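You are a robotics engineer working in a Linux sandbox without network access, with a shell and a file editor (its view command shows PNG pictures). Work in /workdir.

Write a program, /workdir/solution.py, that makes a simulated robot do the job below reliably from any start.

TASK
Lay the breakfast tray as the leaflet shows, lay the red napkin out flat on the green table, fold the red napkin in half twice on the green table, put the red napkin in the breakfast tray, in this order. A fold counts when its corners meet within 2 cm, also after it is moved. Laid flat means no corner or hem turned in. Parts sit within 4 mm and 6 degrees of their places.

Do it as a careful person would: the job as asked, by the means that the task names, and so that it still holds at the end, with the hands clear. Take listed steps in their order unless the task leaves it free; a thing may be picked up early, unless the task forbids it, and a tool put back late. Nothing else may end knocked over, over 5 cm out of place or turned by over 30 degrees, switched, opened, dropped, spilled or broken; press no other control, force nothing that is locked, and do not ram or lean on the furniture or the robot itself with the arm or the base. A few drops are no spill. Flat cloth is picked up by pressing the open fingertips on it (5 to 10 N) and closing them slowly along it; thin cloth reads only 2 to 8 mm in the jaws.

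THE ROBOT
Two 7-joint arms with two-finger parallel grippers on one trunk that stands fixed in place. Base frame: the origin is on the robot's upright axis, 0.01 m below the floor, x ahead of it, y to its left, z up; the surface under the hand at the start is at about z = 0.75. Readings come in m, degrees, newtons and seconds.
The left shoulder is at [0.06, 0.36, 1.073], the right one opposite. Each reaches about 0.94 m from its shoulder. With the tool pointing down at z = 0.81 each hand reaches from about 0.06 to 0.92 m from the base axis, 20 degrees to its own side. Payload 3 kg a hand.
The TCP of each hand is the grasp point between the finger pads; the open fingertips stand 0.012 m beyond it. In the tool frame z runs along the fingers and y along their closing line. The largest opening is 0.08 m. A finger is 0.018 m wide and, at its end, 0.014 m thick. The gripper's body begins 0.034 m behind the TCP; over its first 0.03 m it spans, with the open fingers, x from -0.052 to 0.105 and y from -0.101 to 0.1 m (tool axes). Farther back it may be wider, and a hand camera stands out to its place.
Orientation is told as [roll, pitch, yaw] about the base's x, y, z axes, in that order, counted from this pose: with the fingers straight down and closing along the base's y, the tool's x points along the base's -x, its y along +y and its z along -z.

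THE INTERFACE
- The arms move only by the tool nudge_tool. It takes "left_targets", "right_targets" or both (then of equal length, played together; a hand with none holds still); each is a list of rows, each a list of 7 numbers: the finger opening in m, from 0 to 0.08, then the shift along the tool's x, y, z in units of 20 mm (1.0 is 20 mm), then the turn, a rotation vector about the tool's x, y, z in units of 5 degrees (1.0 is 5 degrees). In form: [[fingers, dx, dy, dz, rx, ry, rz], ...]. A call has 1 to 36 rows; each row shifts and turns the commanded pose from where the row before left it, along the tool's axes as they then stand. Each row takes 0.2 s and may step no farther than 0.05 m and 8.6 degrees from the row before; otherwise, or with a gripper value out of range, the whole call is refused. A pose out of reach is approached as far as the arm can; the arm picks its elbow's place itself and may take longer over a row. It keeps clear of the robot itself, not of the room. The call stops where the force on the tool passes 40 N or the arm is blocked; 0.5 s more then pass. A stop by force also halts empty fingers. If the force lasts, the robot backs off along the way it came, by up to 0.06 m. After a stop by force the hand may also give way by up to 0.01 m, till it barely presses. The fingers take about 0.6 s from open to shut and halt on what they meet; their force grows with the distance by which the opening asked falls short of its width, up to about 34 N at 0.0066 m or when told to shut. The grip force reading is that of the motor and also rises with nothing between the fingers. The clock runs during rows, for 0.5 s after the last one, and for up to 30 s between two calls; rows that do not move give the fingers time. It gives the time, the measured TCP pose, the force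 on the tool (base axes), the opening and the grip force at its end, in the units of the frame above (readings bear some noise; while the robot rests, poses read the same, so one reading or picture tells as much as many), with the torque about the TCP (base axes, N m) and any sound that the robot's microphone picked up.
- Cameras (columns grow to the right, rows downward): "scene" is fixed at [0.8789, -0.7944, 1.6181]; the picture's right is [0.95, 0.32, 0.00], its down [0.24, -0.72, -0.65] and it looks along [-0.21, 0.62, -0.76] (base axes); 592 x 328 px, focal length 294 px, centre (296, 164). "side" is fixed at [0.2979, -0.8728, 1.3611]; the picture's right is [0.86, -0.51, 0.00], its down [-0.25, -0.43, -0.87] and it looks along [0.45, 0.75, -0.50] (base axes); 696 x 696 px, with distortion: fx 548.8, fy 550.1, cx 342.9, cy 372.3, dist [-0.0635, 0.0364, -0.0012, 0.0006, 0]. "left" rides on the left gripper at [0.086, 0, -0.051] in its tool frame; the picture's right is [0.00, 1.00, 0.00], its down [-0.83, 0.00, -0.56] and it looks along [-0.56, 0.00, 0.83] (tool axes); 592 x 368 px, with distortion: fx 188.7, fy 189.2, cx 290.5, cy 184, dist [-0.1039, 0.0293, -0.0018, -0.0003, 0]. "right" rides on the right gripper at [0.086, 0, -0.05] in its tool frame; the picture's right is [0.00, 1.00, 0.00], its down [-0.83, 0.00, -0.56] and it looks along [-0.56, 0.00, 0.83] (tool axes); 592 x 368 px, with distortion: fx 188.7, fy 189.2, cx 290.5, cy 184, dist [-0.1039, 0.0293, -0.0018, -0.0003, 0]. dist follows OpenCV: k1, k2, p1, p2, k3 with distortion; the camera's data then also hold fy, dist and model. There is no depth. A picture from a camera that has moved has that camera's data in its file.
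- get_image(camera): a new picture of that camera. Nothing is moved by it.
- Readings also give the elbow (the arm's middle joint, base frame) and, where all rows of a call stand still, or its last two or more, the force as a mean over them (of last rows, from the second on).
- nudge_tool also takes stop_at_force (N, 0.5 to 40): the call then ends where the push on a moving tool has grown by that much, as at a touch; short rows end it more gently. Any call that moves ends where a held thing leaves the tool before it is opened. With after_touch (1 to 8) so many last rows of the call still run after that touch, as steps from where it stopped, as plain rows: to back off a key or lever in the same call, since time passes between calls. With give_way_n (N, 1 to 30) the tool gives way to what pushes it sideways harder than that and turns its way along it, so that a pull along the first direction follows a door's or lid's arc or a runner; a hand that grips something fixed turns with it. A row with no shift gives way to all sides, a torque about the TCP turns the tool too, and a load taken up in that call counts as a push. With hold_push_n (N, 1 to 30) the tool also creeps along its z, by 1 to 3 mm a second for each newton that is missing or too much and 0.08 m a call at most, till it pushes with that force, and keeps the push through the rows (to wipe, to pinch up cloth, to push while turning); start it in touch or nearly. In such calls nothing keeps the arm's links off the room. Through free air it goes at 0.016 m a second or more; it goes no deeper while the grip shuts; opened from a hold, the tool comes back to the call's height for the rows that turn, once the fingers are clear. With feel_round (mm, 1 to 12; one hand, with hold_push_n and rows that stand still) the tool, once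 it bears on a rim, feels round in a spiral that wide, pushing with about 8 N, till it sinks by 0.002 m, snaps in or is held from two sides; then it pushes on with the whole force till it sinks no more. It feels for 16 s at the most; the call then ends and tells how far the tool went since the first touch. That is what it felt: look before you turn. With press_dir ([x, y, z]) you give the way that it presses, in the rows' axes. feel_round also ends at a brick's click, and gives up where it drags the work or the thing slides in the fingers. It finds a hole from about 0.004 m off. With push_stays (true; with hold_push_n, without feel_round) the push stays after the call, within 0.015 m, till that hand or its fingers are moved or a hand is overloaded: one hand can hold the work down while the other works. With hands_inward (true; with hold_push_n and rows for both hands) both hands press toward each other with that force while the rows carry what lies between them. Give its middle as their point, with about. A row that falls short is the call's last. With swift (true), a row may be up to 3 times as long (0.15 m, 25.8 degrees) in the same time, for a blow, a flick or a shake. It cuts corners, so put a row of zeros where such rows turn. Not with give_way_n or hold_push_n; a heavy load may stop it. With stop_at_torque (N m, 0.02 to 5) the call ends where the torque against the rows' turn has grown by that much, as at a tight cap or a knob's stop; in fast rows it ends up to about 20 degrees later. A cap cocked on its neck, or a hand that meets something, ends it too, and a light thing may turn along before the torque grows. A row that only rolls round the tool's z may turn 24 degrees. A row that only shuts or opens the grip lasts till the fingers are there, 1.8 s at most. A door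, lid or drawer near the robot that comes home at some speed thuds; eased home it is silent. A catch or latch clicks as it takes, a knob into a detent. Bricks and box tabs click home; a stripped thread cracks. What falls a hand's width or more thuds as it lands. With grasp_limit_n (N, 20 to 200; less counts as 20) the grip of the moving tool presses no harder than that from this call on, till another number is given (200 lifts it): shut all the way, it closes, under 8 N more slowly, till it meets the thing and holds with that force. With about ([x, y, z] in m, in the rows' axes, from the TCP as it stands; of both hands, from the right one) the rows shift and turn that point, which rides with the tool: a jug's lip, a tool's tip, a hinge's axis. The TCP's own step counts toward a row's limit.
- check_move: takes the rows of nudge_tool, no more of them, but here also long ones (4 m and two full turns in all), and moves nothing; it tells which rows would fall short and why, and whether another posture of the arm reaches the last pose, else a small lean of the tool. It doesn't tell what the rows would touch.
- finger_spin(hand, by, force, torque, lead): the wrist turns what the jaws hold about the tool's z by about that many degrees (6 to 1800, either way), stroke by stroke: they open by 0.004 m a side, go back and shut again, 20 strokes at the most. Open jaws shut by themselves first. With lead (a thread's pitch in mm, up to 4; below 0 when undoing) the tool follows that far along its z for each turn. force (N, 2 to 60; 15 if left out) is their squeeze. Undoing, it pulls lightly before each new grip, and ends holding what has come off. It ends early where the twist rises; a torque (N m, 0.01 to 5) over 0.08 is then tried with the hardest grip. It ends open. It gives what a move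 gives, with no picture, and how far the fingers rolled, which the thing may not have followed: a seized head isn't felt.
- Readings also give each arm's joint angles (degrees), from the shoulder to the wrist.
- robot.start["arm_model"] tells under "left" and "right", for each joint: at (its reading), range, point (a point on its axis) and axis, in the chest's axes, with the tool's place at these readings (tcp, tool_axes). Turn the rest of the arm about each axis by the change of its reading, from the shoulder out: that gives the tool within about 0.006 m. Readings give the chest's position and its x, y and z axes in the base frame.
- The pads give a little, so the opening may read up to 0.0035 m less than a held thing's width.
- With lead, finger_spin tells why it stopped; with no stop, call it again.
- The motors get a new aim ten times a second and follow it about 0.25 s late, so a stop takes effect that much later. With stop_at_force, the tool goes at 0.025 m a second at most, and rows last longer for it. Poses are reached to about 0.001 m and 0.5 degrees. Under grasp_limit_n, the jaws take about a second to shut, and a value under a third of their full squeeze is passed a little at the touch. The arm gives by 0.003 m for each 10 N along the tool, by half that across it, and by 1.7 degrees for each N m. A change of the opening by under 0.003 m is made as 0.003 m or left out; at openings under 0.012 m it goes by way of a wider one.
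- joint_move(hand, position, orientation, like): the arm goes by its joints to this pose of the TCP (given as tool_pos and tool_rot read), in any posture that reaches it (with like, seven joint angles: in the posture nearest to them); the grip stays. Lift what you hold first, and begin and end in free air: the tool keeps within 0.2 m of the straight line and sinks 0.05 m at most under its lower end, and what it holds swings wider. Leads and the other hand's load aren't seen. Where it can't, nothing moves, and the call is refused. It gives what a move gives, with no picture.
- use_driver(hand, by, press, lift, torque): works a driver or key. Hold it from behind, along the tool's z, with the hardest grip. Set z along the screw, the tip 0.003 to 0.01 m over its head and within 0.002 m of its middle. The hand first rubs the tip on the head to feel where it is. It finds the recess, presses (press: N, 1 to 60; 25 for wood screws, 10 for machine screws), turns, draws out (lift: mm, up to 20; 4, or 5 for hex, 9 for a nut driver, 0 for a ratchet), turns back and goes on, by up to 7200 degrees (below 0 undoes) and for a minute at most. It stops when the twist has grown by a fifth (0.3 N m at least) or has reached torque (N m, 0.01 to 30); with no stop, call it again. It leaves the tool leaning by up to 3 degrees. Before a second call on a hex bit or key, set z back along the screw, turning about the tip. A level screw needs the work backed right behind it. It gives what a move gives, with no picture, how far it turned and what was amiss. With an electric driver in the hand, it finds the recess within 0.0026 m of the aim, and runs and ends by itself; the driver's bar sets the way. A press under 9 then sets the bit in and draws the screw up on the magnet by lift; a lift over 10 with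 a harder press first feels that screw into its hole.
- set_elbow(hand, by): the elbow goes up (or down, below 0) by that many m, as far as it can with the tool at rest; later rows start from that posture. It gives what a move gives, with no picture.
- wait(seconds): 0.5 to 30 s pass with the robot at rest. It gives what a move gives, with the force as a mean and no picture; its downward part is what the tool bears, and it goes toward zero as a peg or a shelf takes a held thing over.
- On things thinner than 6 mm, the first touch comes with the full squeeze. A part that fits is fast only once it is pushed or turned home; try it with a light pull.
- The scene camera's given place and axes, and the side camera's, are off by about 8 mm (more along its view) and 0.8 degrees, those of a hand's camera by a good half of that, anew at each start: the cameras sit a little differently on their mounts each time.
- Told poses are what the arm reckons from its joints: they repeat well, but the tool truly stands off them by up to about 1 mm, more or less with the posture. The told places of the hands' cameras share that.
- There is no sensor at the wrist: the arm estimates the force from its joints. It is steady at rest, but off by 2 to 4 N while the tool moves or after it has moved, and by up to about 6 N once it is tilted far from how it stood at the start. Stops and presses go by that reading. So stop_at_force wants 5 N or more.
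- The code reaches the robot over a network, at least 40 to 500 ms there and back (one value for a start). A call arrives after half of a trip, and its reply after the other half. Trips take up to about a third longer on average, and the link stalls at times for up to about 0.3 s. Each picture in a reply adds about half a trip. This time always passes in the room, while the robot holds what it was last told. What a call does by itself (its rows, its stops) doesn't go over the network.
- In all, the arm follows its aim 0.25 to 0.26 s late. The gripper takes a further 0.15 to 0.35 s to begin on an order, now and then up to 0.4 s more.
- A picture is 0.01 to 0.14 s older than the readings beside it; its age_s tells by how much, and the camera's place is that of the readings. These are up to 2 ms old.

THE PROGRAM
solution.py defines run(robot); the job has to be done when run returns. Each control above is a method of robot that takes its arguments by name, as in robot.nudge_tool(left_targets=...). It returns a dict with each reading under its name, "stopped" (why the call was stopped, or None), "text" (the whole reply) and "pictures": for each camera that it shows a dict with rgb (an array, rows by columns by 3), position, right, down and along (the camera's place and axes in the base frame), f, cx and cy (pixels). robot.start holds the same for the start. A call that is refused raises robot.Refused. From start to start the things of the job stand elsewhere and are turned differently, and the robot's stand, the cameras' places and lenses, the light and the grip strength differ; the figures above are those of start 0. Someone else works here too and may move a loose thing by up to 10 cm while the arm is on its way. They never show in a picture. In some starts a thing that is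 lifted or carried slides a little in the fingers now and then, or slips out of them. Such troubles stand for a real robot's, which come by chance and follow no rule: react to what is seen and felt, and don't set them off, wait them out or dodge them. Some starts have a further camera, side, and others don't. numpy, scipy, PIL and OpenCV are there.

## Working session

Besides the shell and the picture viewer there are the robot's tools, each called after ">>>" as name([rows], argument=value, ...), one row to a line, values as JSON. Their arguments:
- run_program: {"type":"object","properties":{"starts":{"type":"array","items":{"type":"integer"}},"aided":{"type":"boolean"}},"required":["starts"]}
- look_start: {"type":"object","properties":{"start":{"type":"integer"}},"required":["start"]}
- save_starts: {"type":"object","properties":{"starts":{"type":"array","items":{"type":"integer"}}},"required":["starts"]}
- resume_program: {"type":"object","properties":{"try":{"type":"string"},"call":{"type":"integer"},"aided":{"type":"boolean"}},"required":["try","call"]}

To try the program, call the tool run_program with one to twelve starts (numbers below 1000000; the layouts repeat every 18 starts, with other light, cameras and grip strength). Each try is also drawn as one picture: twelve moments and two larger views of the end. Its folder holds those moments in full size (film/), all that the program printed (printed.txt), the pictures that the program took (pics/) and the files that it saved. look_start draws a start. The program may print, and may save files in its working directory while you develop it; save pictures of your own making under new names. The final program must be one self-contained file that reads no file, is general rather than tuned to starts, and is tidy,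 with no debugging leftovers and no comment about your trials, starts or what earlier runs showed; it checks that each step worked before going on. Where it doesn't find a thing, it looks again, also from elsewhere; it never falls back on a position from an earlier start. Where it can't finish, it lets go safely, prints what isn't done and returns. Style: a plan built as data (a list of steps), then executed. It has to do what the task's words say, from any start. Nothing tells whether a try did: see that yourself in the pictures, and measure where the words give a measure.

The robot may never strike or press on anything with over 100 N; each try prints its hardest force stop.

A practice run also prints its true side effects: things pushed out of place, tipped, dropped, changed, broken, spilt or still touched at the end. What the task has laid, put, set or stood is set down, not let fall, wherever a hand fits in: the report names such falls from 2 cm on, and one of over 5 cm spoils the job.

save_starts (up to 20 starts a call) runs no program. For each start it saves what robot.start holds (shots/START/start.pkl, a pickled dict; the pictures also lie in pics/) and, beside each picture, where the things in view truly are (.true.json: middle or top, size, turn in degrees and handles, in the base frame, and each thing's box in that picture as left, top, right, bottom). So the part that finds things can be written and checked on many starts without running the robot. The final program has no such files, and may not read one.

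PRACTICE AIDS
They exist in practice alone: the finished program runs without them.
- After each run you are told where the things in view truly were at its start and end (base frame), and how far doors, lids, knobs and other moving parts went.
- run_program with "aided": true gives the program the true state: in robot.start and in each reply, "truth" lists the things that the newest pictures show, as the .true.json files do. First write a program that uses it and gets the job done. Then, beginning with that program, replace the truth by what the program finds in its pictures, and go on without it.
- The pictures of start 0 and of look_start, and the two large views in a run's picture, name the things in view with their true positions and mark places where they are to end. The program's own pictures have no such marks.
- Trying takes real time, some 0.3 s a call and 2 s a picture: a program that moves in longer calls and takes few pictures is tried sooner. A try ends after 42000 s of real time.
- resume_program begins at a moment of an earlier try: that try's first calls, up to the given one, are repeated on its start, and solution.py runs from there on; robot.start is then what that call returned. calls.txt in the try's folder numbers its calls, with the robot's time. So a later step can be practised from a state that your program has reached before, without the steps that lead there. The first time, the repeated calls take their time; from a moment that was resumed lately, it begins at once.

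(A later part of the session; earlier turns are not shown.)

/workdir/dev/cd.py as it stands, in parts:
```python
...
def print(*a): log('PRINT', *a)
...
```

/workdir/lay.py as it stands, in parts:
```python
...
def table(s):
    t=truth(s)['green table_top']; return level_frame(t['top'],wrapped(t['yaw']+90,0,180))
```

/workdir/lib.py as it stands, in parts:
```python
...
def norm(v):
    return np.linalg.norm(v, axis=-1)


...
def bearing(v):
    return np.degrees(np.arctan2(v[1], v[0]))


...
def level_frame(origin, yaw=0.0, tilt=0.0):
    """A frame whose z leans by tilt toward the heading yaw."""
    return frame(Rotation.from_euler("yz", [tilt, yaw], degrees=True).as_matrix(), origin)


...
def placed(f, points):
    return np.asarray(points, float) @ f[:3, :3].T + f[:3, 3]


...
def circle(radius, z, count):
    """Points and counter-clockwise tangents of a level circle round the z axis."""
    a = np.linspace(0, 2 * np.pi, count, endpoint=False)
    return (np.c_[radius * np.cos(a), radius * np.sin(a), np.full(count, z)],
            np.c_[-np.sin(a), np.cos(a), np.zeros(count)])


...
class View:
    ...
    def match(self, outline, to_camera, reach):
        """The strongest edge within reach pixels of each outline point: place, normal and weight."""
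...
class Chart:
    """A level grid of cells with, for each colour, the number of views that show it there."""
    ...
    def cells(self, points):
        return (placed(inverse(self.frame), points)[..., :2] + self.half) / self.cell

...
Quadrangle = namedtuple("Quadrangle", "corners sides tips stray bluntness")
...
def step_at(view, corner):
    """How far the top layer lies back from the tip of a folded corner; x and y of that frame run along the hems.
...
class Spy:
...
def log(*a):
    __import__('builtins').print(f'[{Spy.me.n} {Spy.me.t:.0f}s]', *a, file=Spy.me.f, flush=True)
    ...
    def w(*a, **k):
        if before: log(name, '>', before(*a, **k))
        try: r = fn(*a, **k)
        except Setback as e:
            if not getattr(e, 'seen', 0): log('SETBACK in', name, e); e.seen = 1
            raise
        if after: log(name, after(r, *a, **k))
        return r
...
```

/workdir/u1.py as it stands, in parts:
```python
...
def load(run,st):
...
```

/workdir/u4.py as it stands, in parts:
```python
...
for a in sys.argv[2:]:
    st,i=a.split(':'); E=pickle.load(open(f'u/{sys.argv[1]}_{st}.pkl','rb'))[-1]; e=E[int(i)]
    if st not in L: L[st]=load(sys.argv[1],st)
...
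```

View /workdir/pics/a.png

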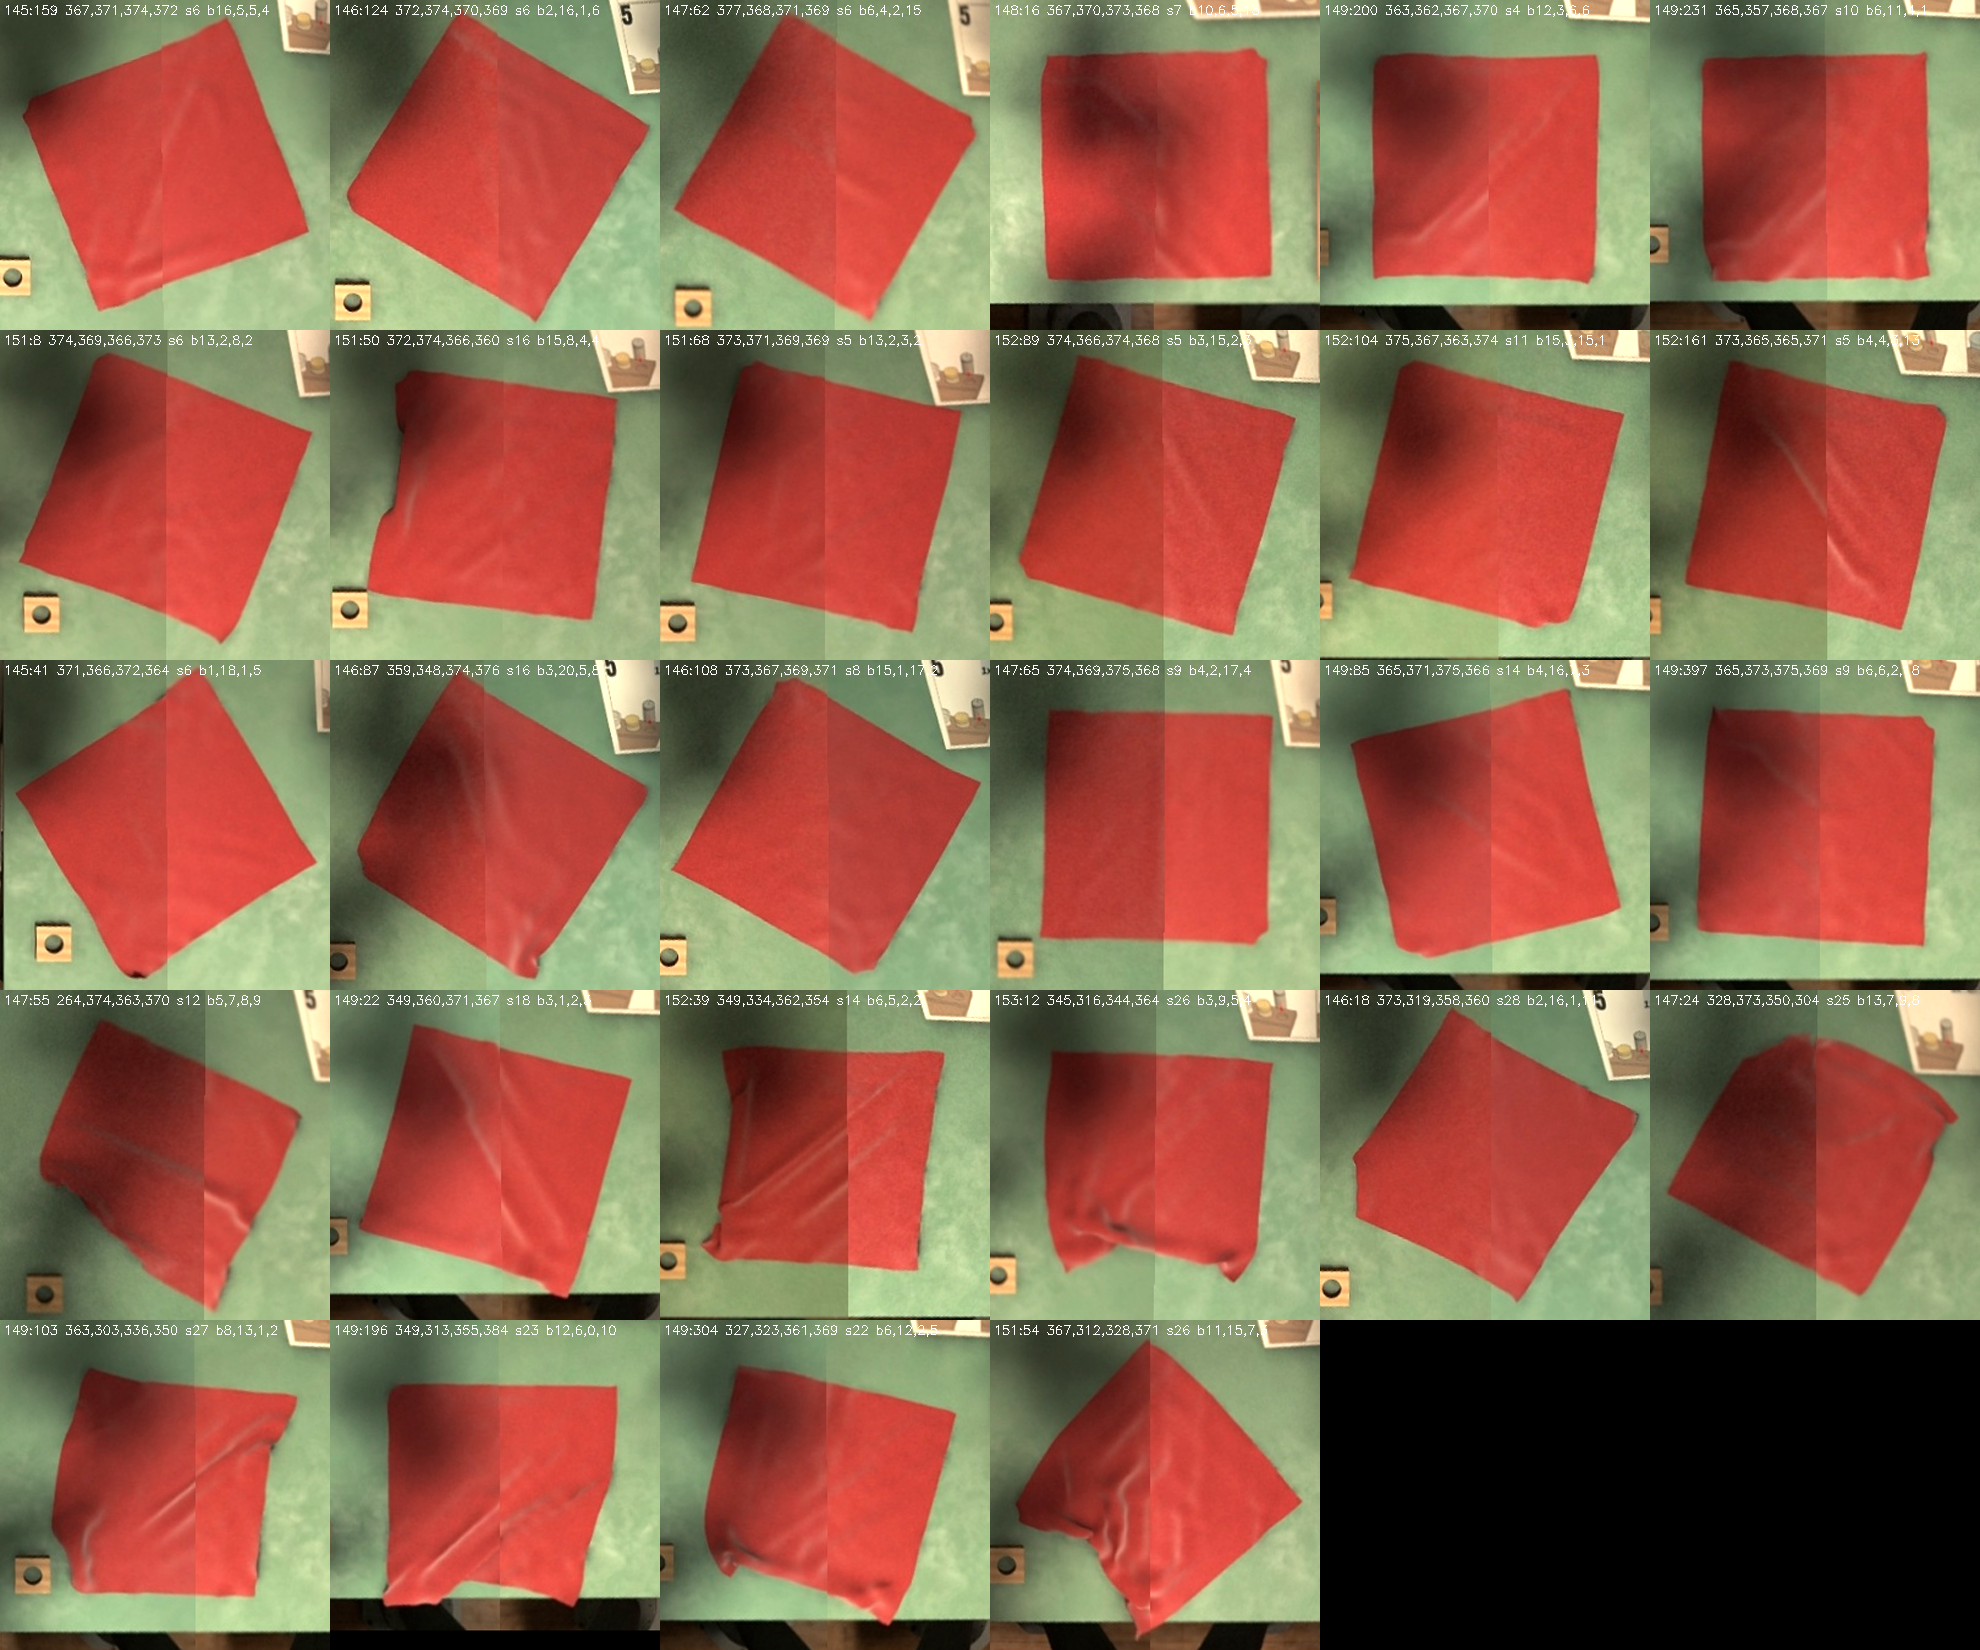

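```bash
cd /workdir && cat > g12.py <<'E'
import re,glob,sys,numpy as np
for run in sys.argv[1:]:
  for f in sorted(glob.glob(f'runs/{run}_start*/log.txt')):
    S=[]
    for l in open(f):
        if 'PINCH l' in l: S.append('/')
        if 'FLAT' in l: S.append('FLAT')
        m=re.match(r'\[(\d+) (\d+)s\] sheet \[(.*?)\] (\d+) (.*)',l)
        if not m: continue
        sd=np.array(m[3].split(),int); o,op,top=eval(m[5]); o=np.array(o)
        if sd.mean()>362 and sd.min()>355 and int(m[4])<11:
            L=np.linalg.norm((o-np.roll(o,1,0))[:,:2],axis=1); d=sd.mean()-(L+np.roll(L,-1))/2; k=d.argmax()
            S.append('%s:%s%d d%d z%d'%(m[1],'+' if np.cross(o[1]-o[0],o[2]-o[1])[2]>0 else '-',k+1,d[k],o[k,2]) if d[k]>7 else 'ok')
    print(f[5:-8],re.sub(r'(/ )+','/ ',' '.join(S)))
E
python3 g12.py 153 146 | cut -c1-900
```

```text
153_start126 / ok FLAT ok / ok FLAT ok / ok ok FLAT ok /
153_start127 / ok ok FLAT ok ok / ok ok ok FLAT ok ok ok / ok / 1100:+1 d8 z9 ok FLAT ok ok / /
153_start129 / 434:+3 d9 z11 444:+3 d11 z8 / ok FLAT 469:+1 d7 z16 / ok ok FLAT ok / /
153_start131 / 506:-3 d7 z5 ok FLAT ok / 799:-3 d12 z2 809:-2 d12 z1 / 852:-2 d18 z1 / 1067:+2 d18 z18 1079:+2 d18 z15 / 1101:+2 d18 z15 1112:+2 d17 z15 1123:+2 d14 z15 / 1239:+2 d17 z17 1251:+2 d13 z16 / 1273:+2 d15 z17 / 1345:-2 d21 z1 1355:-2 d20 z1 1365:-2 d18 z1 1376:-2 d18 z1 FLAT 1379:-2 d19 z1
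153_start134 / ok ok FLAT ok / 753:-4 d12 z1 765:-4 d13 z1 775:-4 d15 z1 / 962:+3 d12 z10 972:+3 d9 z3 983:+3 d11 z5 994:+3 d12 z3 / 1083:+2 d9 z22 1093:+4 d9 z20 1104:+4 d10 z14 1114:+4 d11 z14 / 1136:+4 d18 z17 1148:+4 d17 z16 / 1169:+1 d21 z1 1180:+2 d19 z14 / 1230:-2 d14 z1 1242:-2 d13 z1 / 1264:-3 d19 z7
153_start135 / 659:-4 d20 z1 671:-4 d18 z1 / 693:-4 d16 z1 705:-4 d15 z1 715:-4 d14 z1 725:-4 d15 z1 / 841:-1 d14 z2 853:-4 d11 z1 863:-4 d13 z1 / 918:+2 d19 z1 928:+2 d18 z1 938:+2 d18 z1 / 972:+2 d15 z1 / ok FLAT ok ok / /
153_start137 / 922:+2 d11 z1 932:+2 d13 z1 943:+2 d13 z1 / ok FLAT ok / /
153_start139 / ok ok FLAT ok / 1143:-4 d19 z1 / /
153_start142 / ok FLAT ok ok / ok FLAT ok ok / 1075:-1 d18 z0 FLAT 1078:-1 d18 z0 / 1185:+3 d8 z10 / ok FLAT ok
153_start143 / ok FLAT ok / 975:-4 d17 z0 / ok FLAT ok / /
146_start100 / 349:+4 d8 z14 / 382:+4 d8 z14 ok / 416:+4 d12 z14 429:+4 d10 z14 441:+4 d9 z14 / ok ok FLAT ok ok / ok FLAT ok ok
146_start110 / 403:+4 d9 z15 FLAT 406:+4 d9 z15 416:+1 d11 z8
146_start112 / ok FLAT ok ok ok FLAT ok / ok ok FLAT ok / ok ok FLAT ok
146_start114 / ok FLAT ok
146_start115 / 392:+4 d8 z14 403:+4 d8 z14 / ok ok FLAT ok
146_start117 / 401:+3 d8 z2 / 444:+3 d7 z1 ok FLAT ok 467:+3 d7 z1
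146_start120 / ok 506:+4 d8 z15 FLAT 509:+4 d8 z15 521:+4 d7 z16 563:+1 d8 z1 606:+1 d9 z1 649:+1 d11 z2 703:+1 d10 z2 757:+1 d10 z2 811:+1 d10 z2 / 1094:+1 d9 z7 1104:+1 d9 z7 FLAT 1107:+1 d9 z7 1117:+1 d8 z7 1159:+1 d7 z2 1213:+1 d7 z1 ok 1267:+1 d8 z1 / 1434:+2 d34 z2 / ok ok FLAT ok ok ok ok ok / 2077:+4 d10 z14 2087:+4 d9 z13 / 2110:+4 d8 z10 2122:+1 d7 z4 FLAT 2125:+1 d7 z4 / /
146_start122 / ok / ok FLAT ok
146_start123 / ok FLAT ok / 882:-4 d19 z0 894:-4 d18 z0 904:-4 d18 z0 / ok ok FLAT ok
146_start125 / 416:-3 d16 z1 428:-3 d15 z1 FLAT ok ok ok ok ok ok
```

```bash
cd /workdir && cat > u6.py <<'E'
"""u6.py RUN start:i ...: contrast-enhanced rectified views of checks (looks or close-ups)"""
from u1 import *
ims=[]; L={}
for a in sys.argv[2:]:
    st,i=a.split(':'); i=int(i); E=pickle.load(open(f'u/{sys.argv[1]}_{st}.pkl','rb'))[-1]; e=E[i]
    if st not in L: L[st]=load(sys.argv[1],st)
    b,F,calls,V,T,cam=L[st]; f=lambda v:','.join('%d'%round(x*1e3) for x in v); yaw=bearing(b.table[:,0])
    if e['kind']=='close':
        p=[x for x in E[:i] if 'q' in x][-1]; q=Quadrangle(*p['q']); v=V(e['k']); j=norm(q.corners-v.eye).argmin()
        fr_=level_frame(q.corners[j],bearing(q.corners[(j+1)%4]-q.corners[j])); txt='step %.1f'%(1e3*step_at(v,fr_))
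        c=Chart([v],level_frame(placed(fr_,[.02,.02,.004]),yaw),(.039,.039),.0002)
    else:
        q=Quadrangle(*e['q']); txt=f'{f(q.sides)} s{q.stray*1e3:.0f} b{f(q.bluntness)}'; h=.117 if e['open']<.4 else .205
        c=Chart([V(e['k']+d) for d in range(1+(e['kind']=='look'))],level_frame(q.corners.mean(0),yaw),(h,h),h/195)
    im=c.rgb.copy()*200/np.percentile(c.rgb,98); m=c.closest['red']; r=np.log(c.rgb[...,0]+10); w=lambda x:cv2.GaussianBlur(x.astype(np.float32),(0,0),25)
    im[m]=np.clip((r-w(r*m)/np.maximum(w(m),1e-3))*500+150,0,255)[m][:,None]; im=im.clip(0,255).astype(np.uint8)
    for p in c.cells(q.corners): cv2.circle(im,(int(p[1]),int(p[0])),2,(255,255,0),-1)
    im=im[::-1,::-1,::-1].copy(); cv2.putText(im,a+' '+txt,(3,14),0,.48,(255,255,255),1); ims.append(im)
while len(ims)%5: ims.append(ims[0]*0)
cv2.imwrite('pics/a.png',np.vstack([np.hstack(ims[i:i+5]) for i in range(0,len(ims),5)]))
E
python3 u6.py 155 145:63 145:136 146:47 147:49 148:41 149:94 149:168 149:297 149:344 149:379 149:421 152:65 152:122 152:188 152:270 147:44 149:339 149:374 152:184 152:265
```

```text
(no output)
```

View /workdir/pics/a.png

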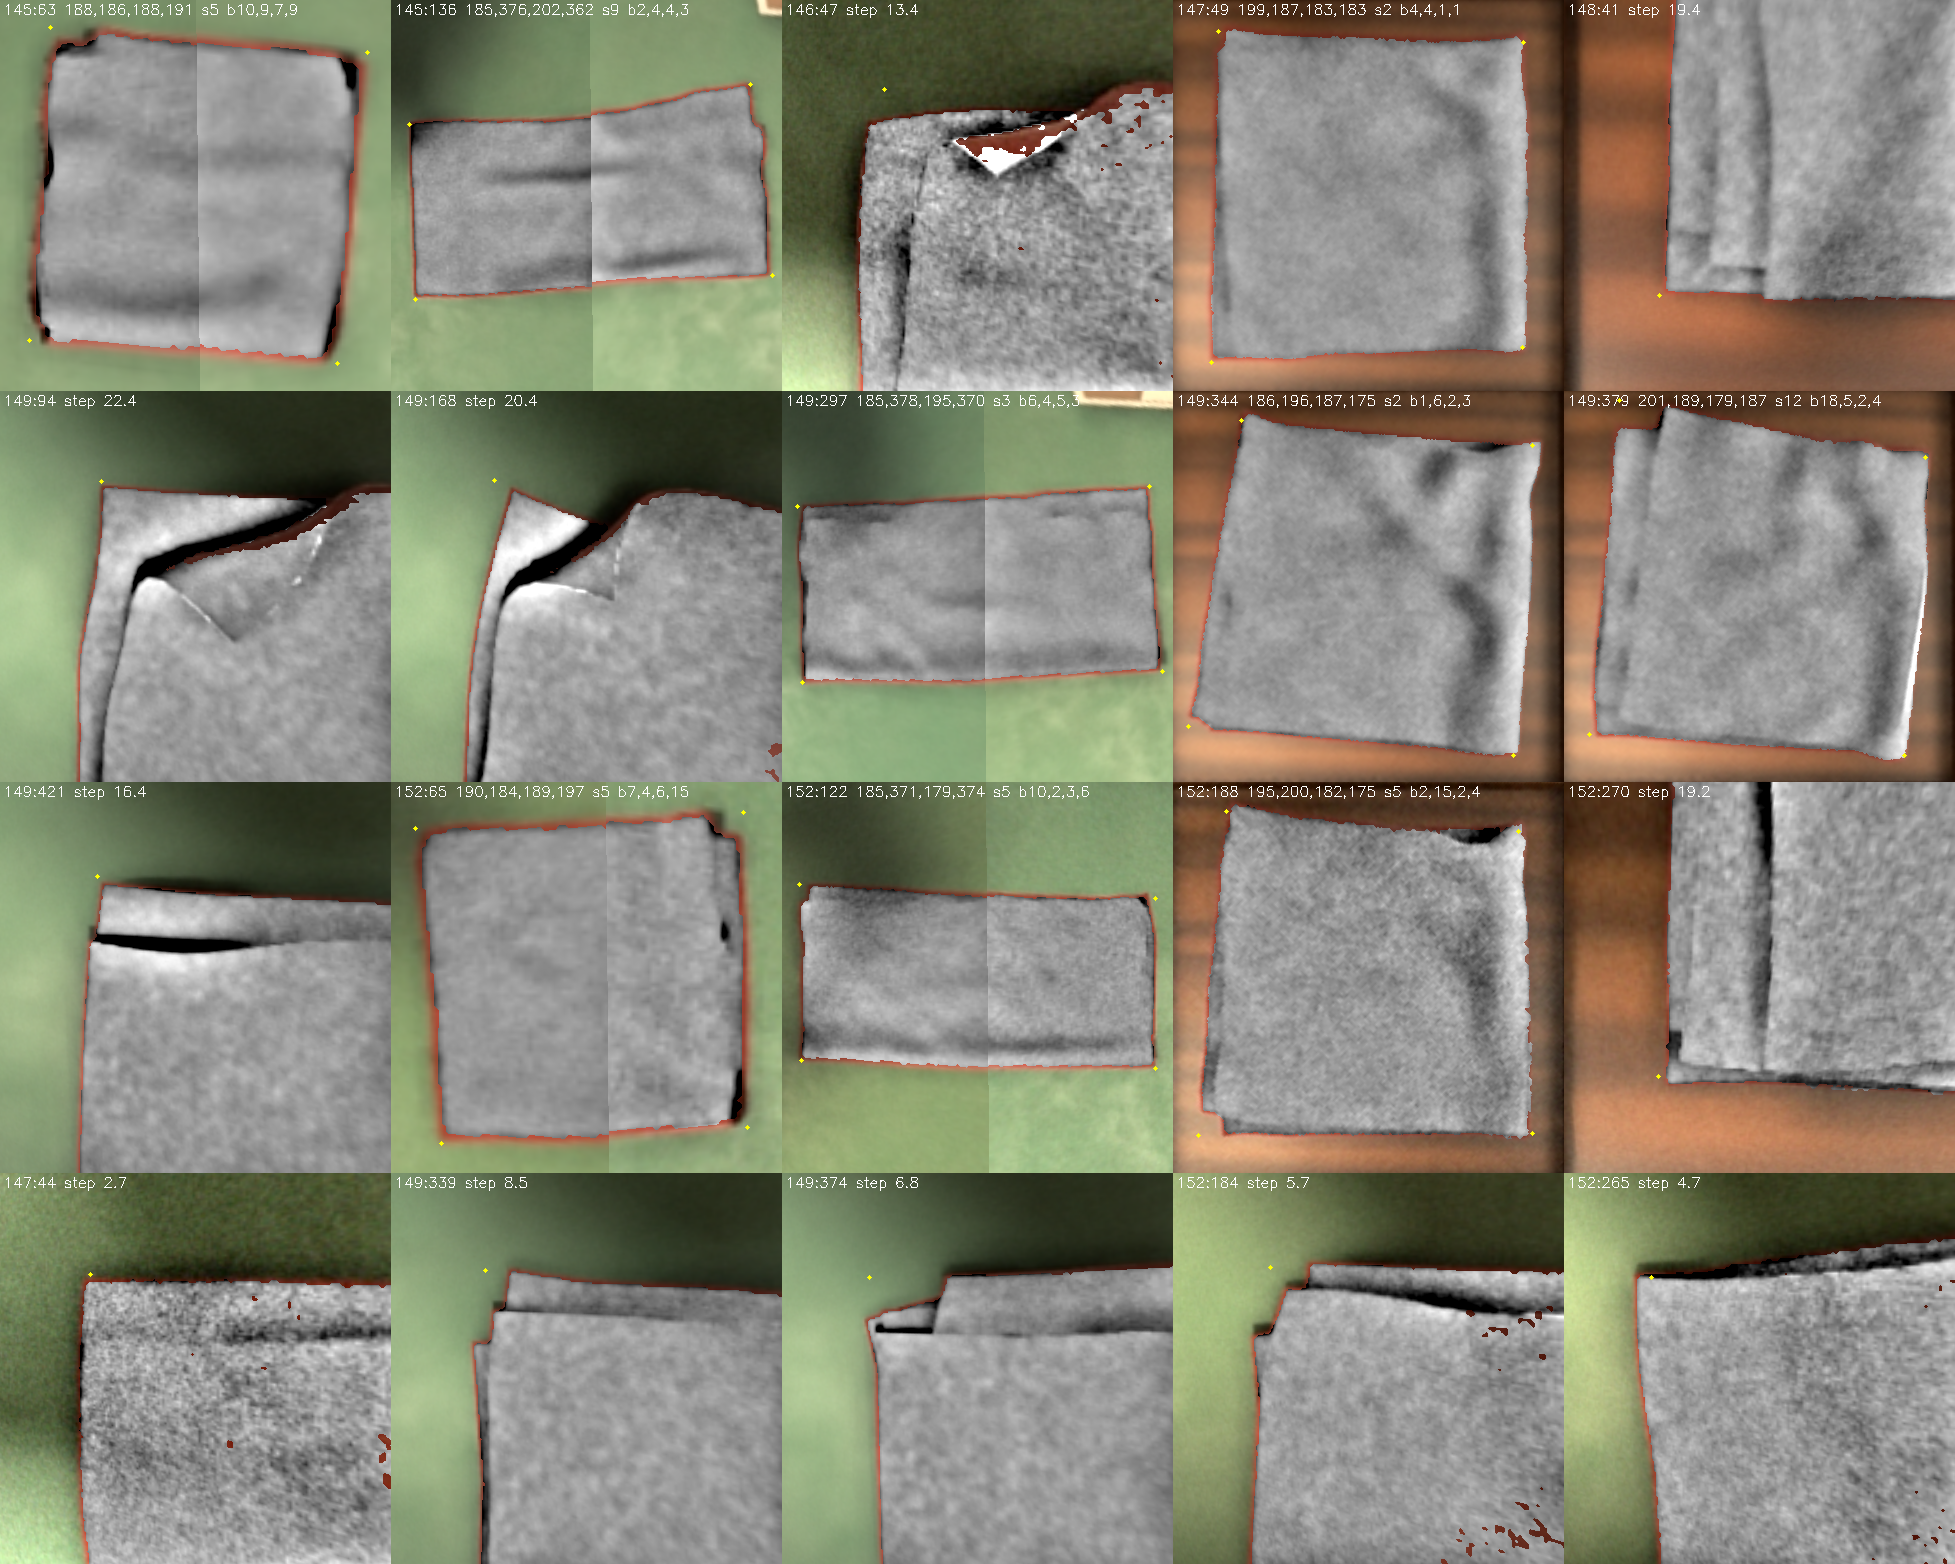

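```bash
cd /workdir && cmp solution.py sol_155.py && echo same && wc -l solution.py && ls && ls -t tries 2>/dev/null | head -15
```

```text
same
2475 solution.py
J.pkl
__pycache__
arm_model.pkl
ba.pkl
ba.py
build.sh
cc.py
close.pkl
dev
ed.py
ends.py
ex.sh
f2.py
f3.py
flat.pkl
fv.py
g1.py
g10.py
g11.py
g12.py
g2.py
g3.py
g4.py
g5.py
g6.py
g7.py
g8.py
g9.py
ik.py
jt.py
lay.py
lg.sh
lib.py
lint.py
ln.sh
mem.sh
mock.py
mont.py
nl.sh
pad.py
pad2.py
pics
q.py
runs
rv.py
sh.py
shots
sm.py
sol_155.py
solution.py
sp.py
sq.py
src
src_old1
src_old10
src_old11
src_old12
src_old13
src_old14
src_old15
src_old2
src_old3
src_old4
src_old5
src_old6
src_old7
src_old8
src_old9
start0
sv.py
t1.py
t10.py
t11.py
t12.py
t13.py
t14.py
t15.py
t16.py
t17.py
t18.py
t19.py
t1b.py
t2.py
t20.py
t21.py
t22.py
t23.py
t24.py
t25.py
t26.py
t27.py
t3.py
t30.py
t31.py
t32.py
t33.py
t34.py
t35.py
t36.py
t37.py
t38.py
t39.py
t4.py
t5.py
t6.py
t7.py
t8.py
t9.py
t_list.py
tables.pkl
tc.py
tops.py
tv1.py
tv2.py
tv3.py
tv4.py
tv5.py
u
u1.py
u2.py
u3.py
u4.py
u5.py
u6.py
vis.py
```

```bash
cd /workdir && sed -n 1,140p solution.py
```

```text
"""Lay the breakfast tray, then spread the napkin, fold it twice and put it in the tray.

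The job is the list PLAN at the end of this file. Lengths are in metres and angles in degrees.
A tool pose is [x, y, z, roll, pitch, yaw] as the robot reads it; a frame is a 4 x 4 matrix.
"""
from collections import namedtuple
from contextlib import suppress
from copy import copy
from functools import cached_property
from itertools import combinations, islice, product

import cv2
import numpy as np
from scipy import ndimage
from scipy.optimize import least_squares
from scipy.spatial.distance import cdist
from scipy.spatial.transform import Rotation

HANDS = ("left", "right")
UP = np.array([0.0, 0.0, 1.0])


class Setback(Exception):
    """An attempt did not work out; the step may be tried again."""


class Blocked(Setback):
    """An arm did not get where it was sent."""


class Undone(Setback):
    """The napkin has to be laid out afresh."""


# ---------------------------------------------------------------- geometry

def norm(v):
    return np.linalg.norm(v, axis=-1)


def unit(v):
    return v / np.maximum(norm(v), 1e-12)[..., None]


def heading(angle):
    """The level unit vector that points that many degrees left of the base's x."""
    return np.array([np.cos(np.radians(angle)), np.sin(np.radians(angle)), 0.0])


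def bearing(v):
    return np.degrees(np.arctan2(v[1], v[0]))


def wrapped(angle, middle=0.0, period=360.0):
    return (angle - middle + period / 2) % period - period / 2 + middle


def angle_between(a, b):
    return np.degrees(np.arccos(np.clip(np.sum(unit(a) * unit(b), -1), -1, 1)))


def frame(rotation, origin):
    result = np.eye(4)
    result[:3, :3], result[:3, 3] = rotation, origin
    return result


def level_frame(origin, yaw=0.0, tilt=0.0):
    """A frame whose z leans by tilt toward the heading yaw."""
    return frame(Rotation.from_euler("yz", [tilt, yaw], degrees=True).as_matrix(), origin)


def shifted(start, by):
    """The frame moved by by[:3] and turned about its own origin by the rotation vector by[3:]."""
    turn = cv2.Rodrigues(np.radians(np.asarray(by[3:6], float)))[0]
    return frame(turn @ start[:3, :3], start[:3, 3] + by[:3])


def inverse(f):
    return frame(f[:3, :3].T, -f[:3, :3].T @ f[:3, 3])


def placed(f, points):
    return np.asarray(points, float) @ f[:3, :3].T + f[:3, 3]


def pose(position, yaw=0.0, lean=0.0, roll=0.0):
    """A tool pose. A positive lean tips the hand about its closing line, camera side up."""
    return np.array([*position, roll, lean, yaw], float)


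def raised(p, by):
    result = np.array(p, float)
    result[2] += by
    return result


def at_height(p, z):
    return raised(p, z - p[2])


POINTING_DOWN = np.diag([-1.0, 1.0, -1.0])


def tool_frame(p):
    return frame(Rotation.from_euler("xyz", p[3:], degrees=True).as_matrix() @ POINTING_DOWN, p[:3])


def tool_pose(f):
    return np.r_[f[:3, 3], Rotation.from_matrix(f[:3, :3] @ POINTING_DOWN).as_euler("xyz", degrees=True)]


def tipped(p, toward, angle):
    """The tool pose with its fingers swung by this angle from straight down toward a level direction."""
    return tool_pose(shifted(tool_frame(p), np.r_[0, 0, 0, angle * unit(np.cross(toward, UP))]))


def carried(p, motion):
    """The tool pose after a level motion, given as a frame."""
    return np.r_[placed(motion, p[:3]), p[3:5], p[5] + bearing(motion[:, 0])]


def box(xs, ys, zs, spacing=1.0):
    """A lattice of points that fills the box with these ranges."""
    axes = [np.linspace(a, b, int(abs(b - a) / spacing) + 2) for a, b in (xs, ys, zs)]
    return np.array(list(product(*axes)))


def circle(radius, z, count):
    """Points and counter-clockwise tangents of a level circle round the z axis."""
    a = np.linspace(0, 2 * np.pi, count, endpoint=False)
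    return (np.c_[radius * np.cos(a), radius * np.sin(a), np.full(count, z)],
            np.c_[-np.sin(a), np.cos(a), np.zeros(count)])


# ---------------------------------------------------------------- shapes of the things

# An outline is what edges a shape shows to an eye: points, tangents (the inside lies to their
# left) and for each the change of colour on the way out; a cue of zeros stands for any change.
Outline = namedtuple("Outline", "points tangents cues")
```

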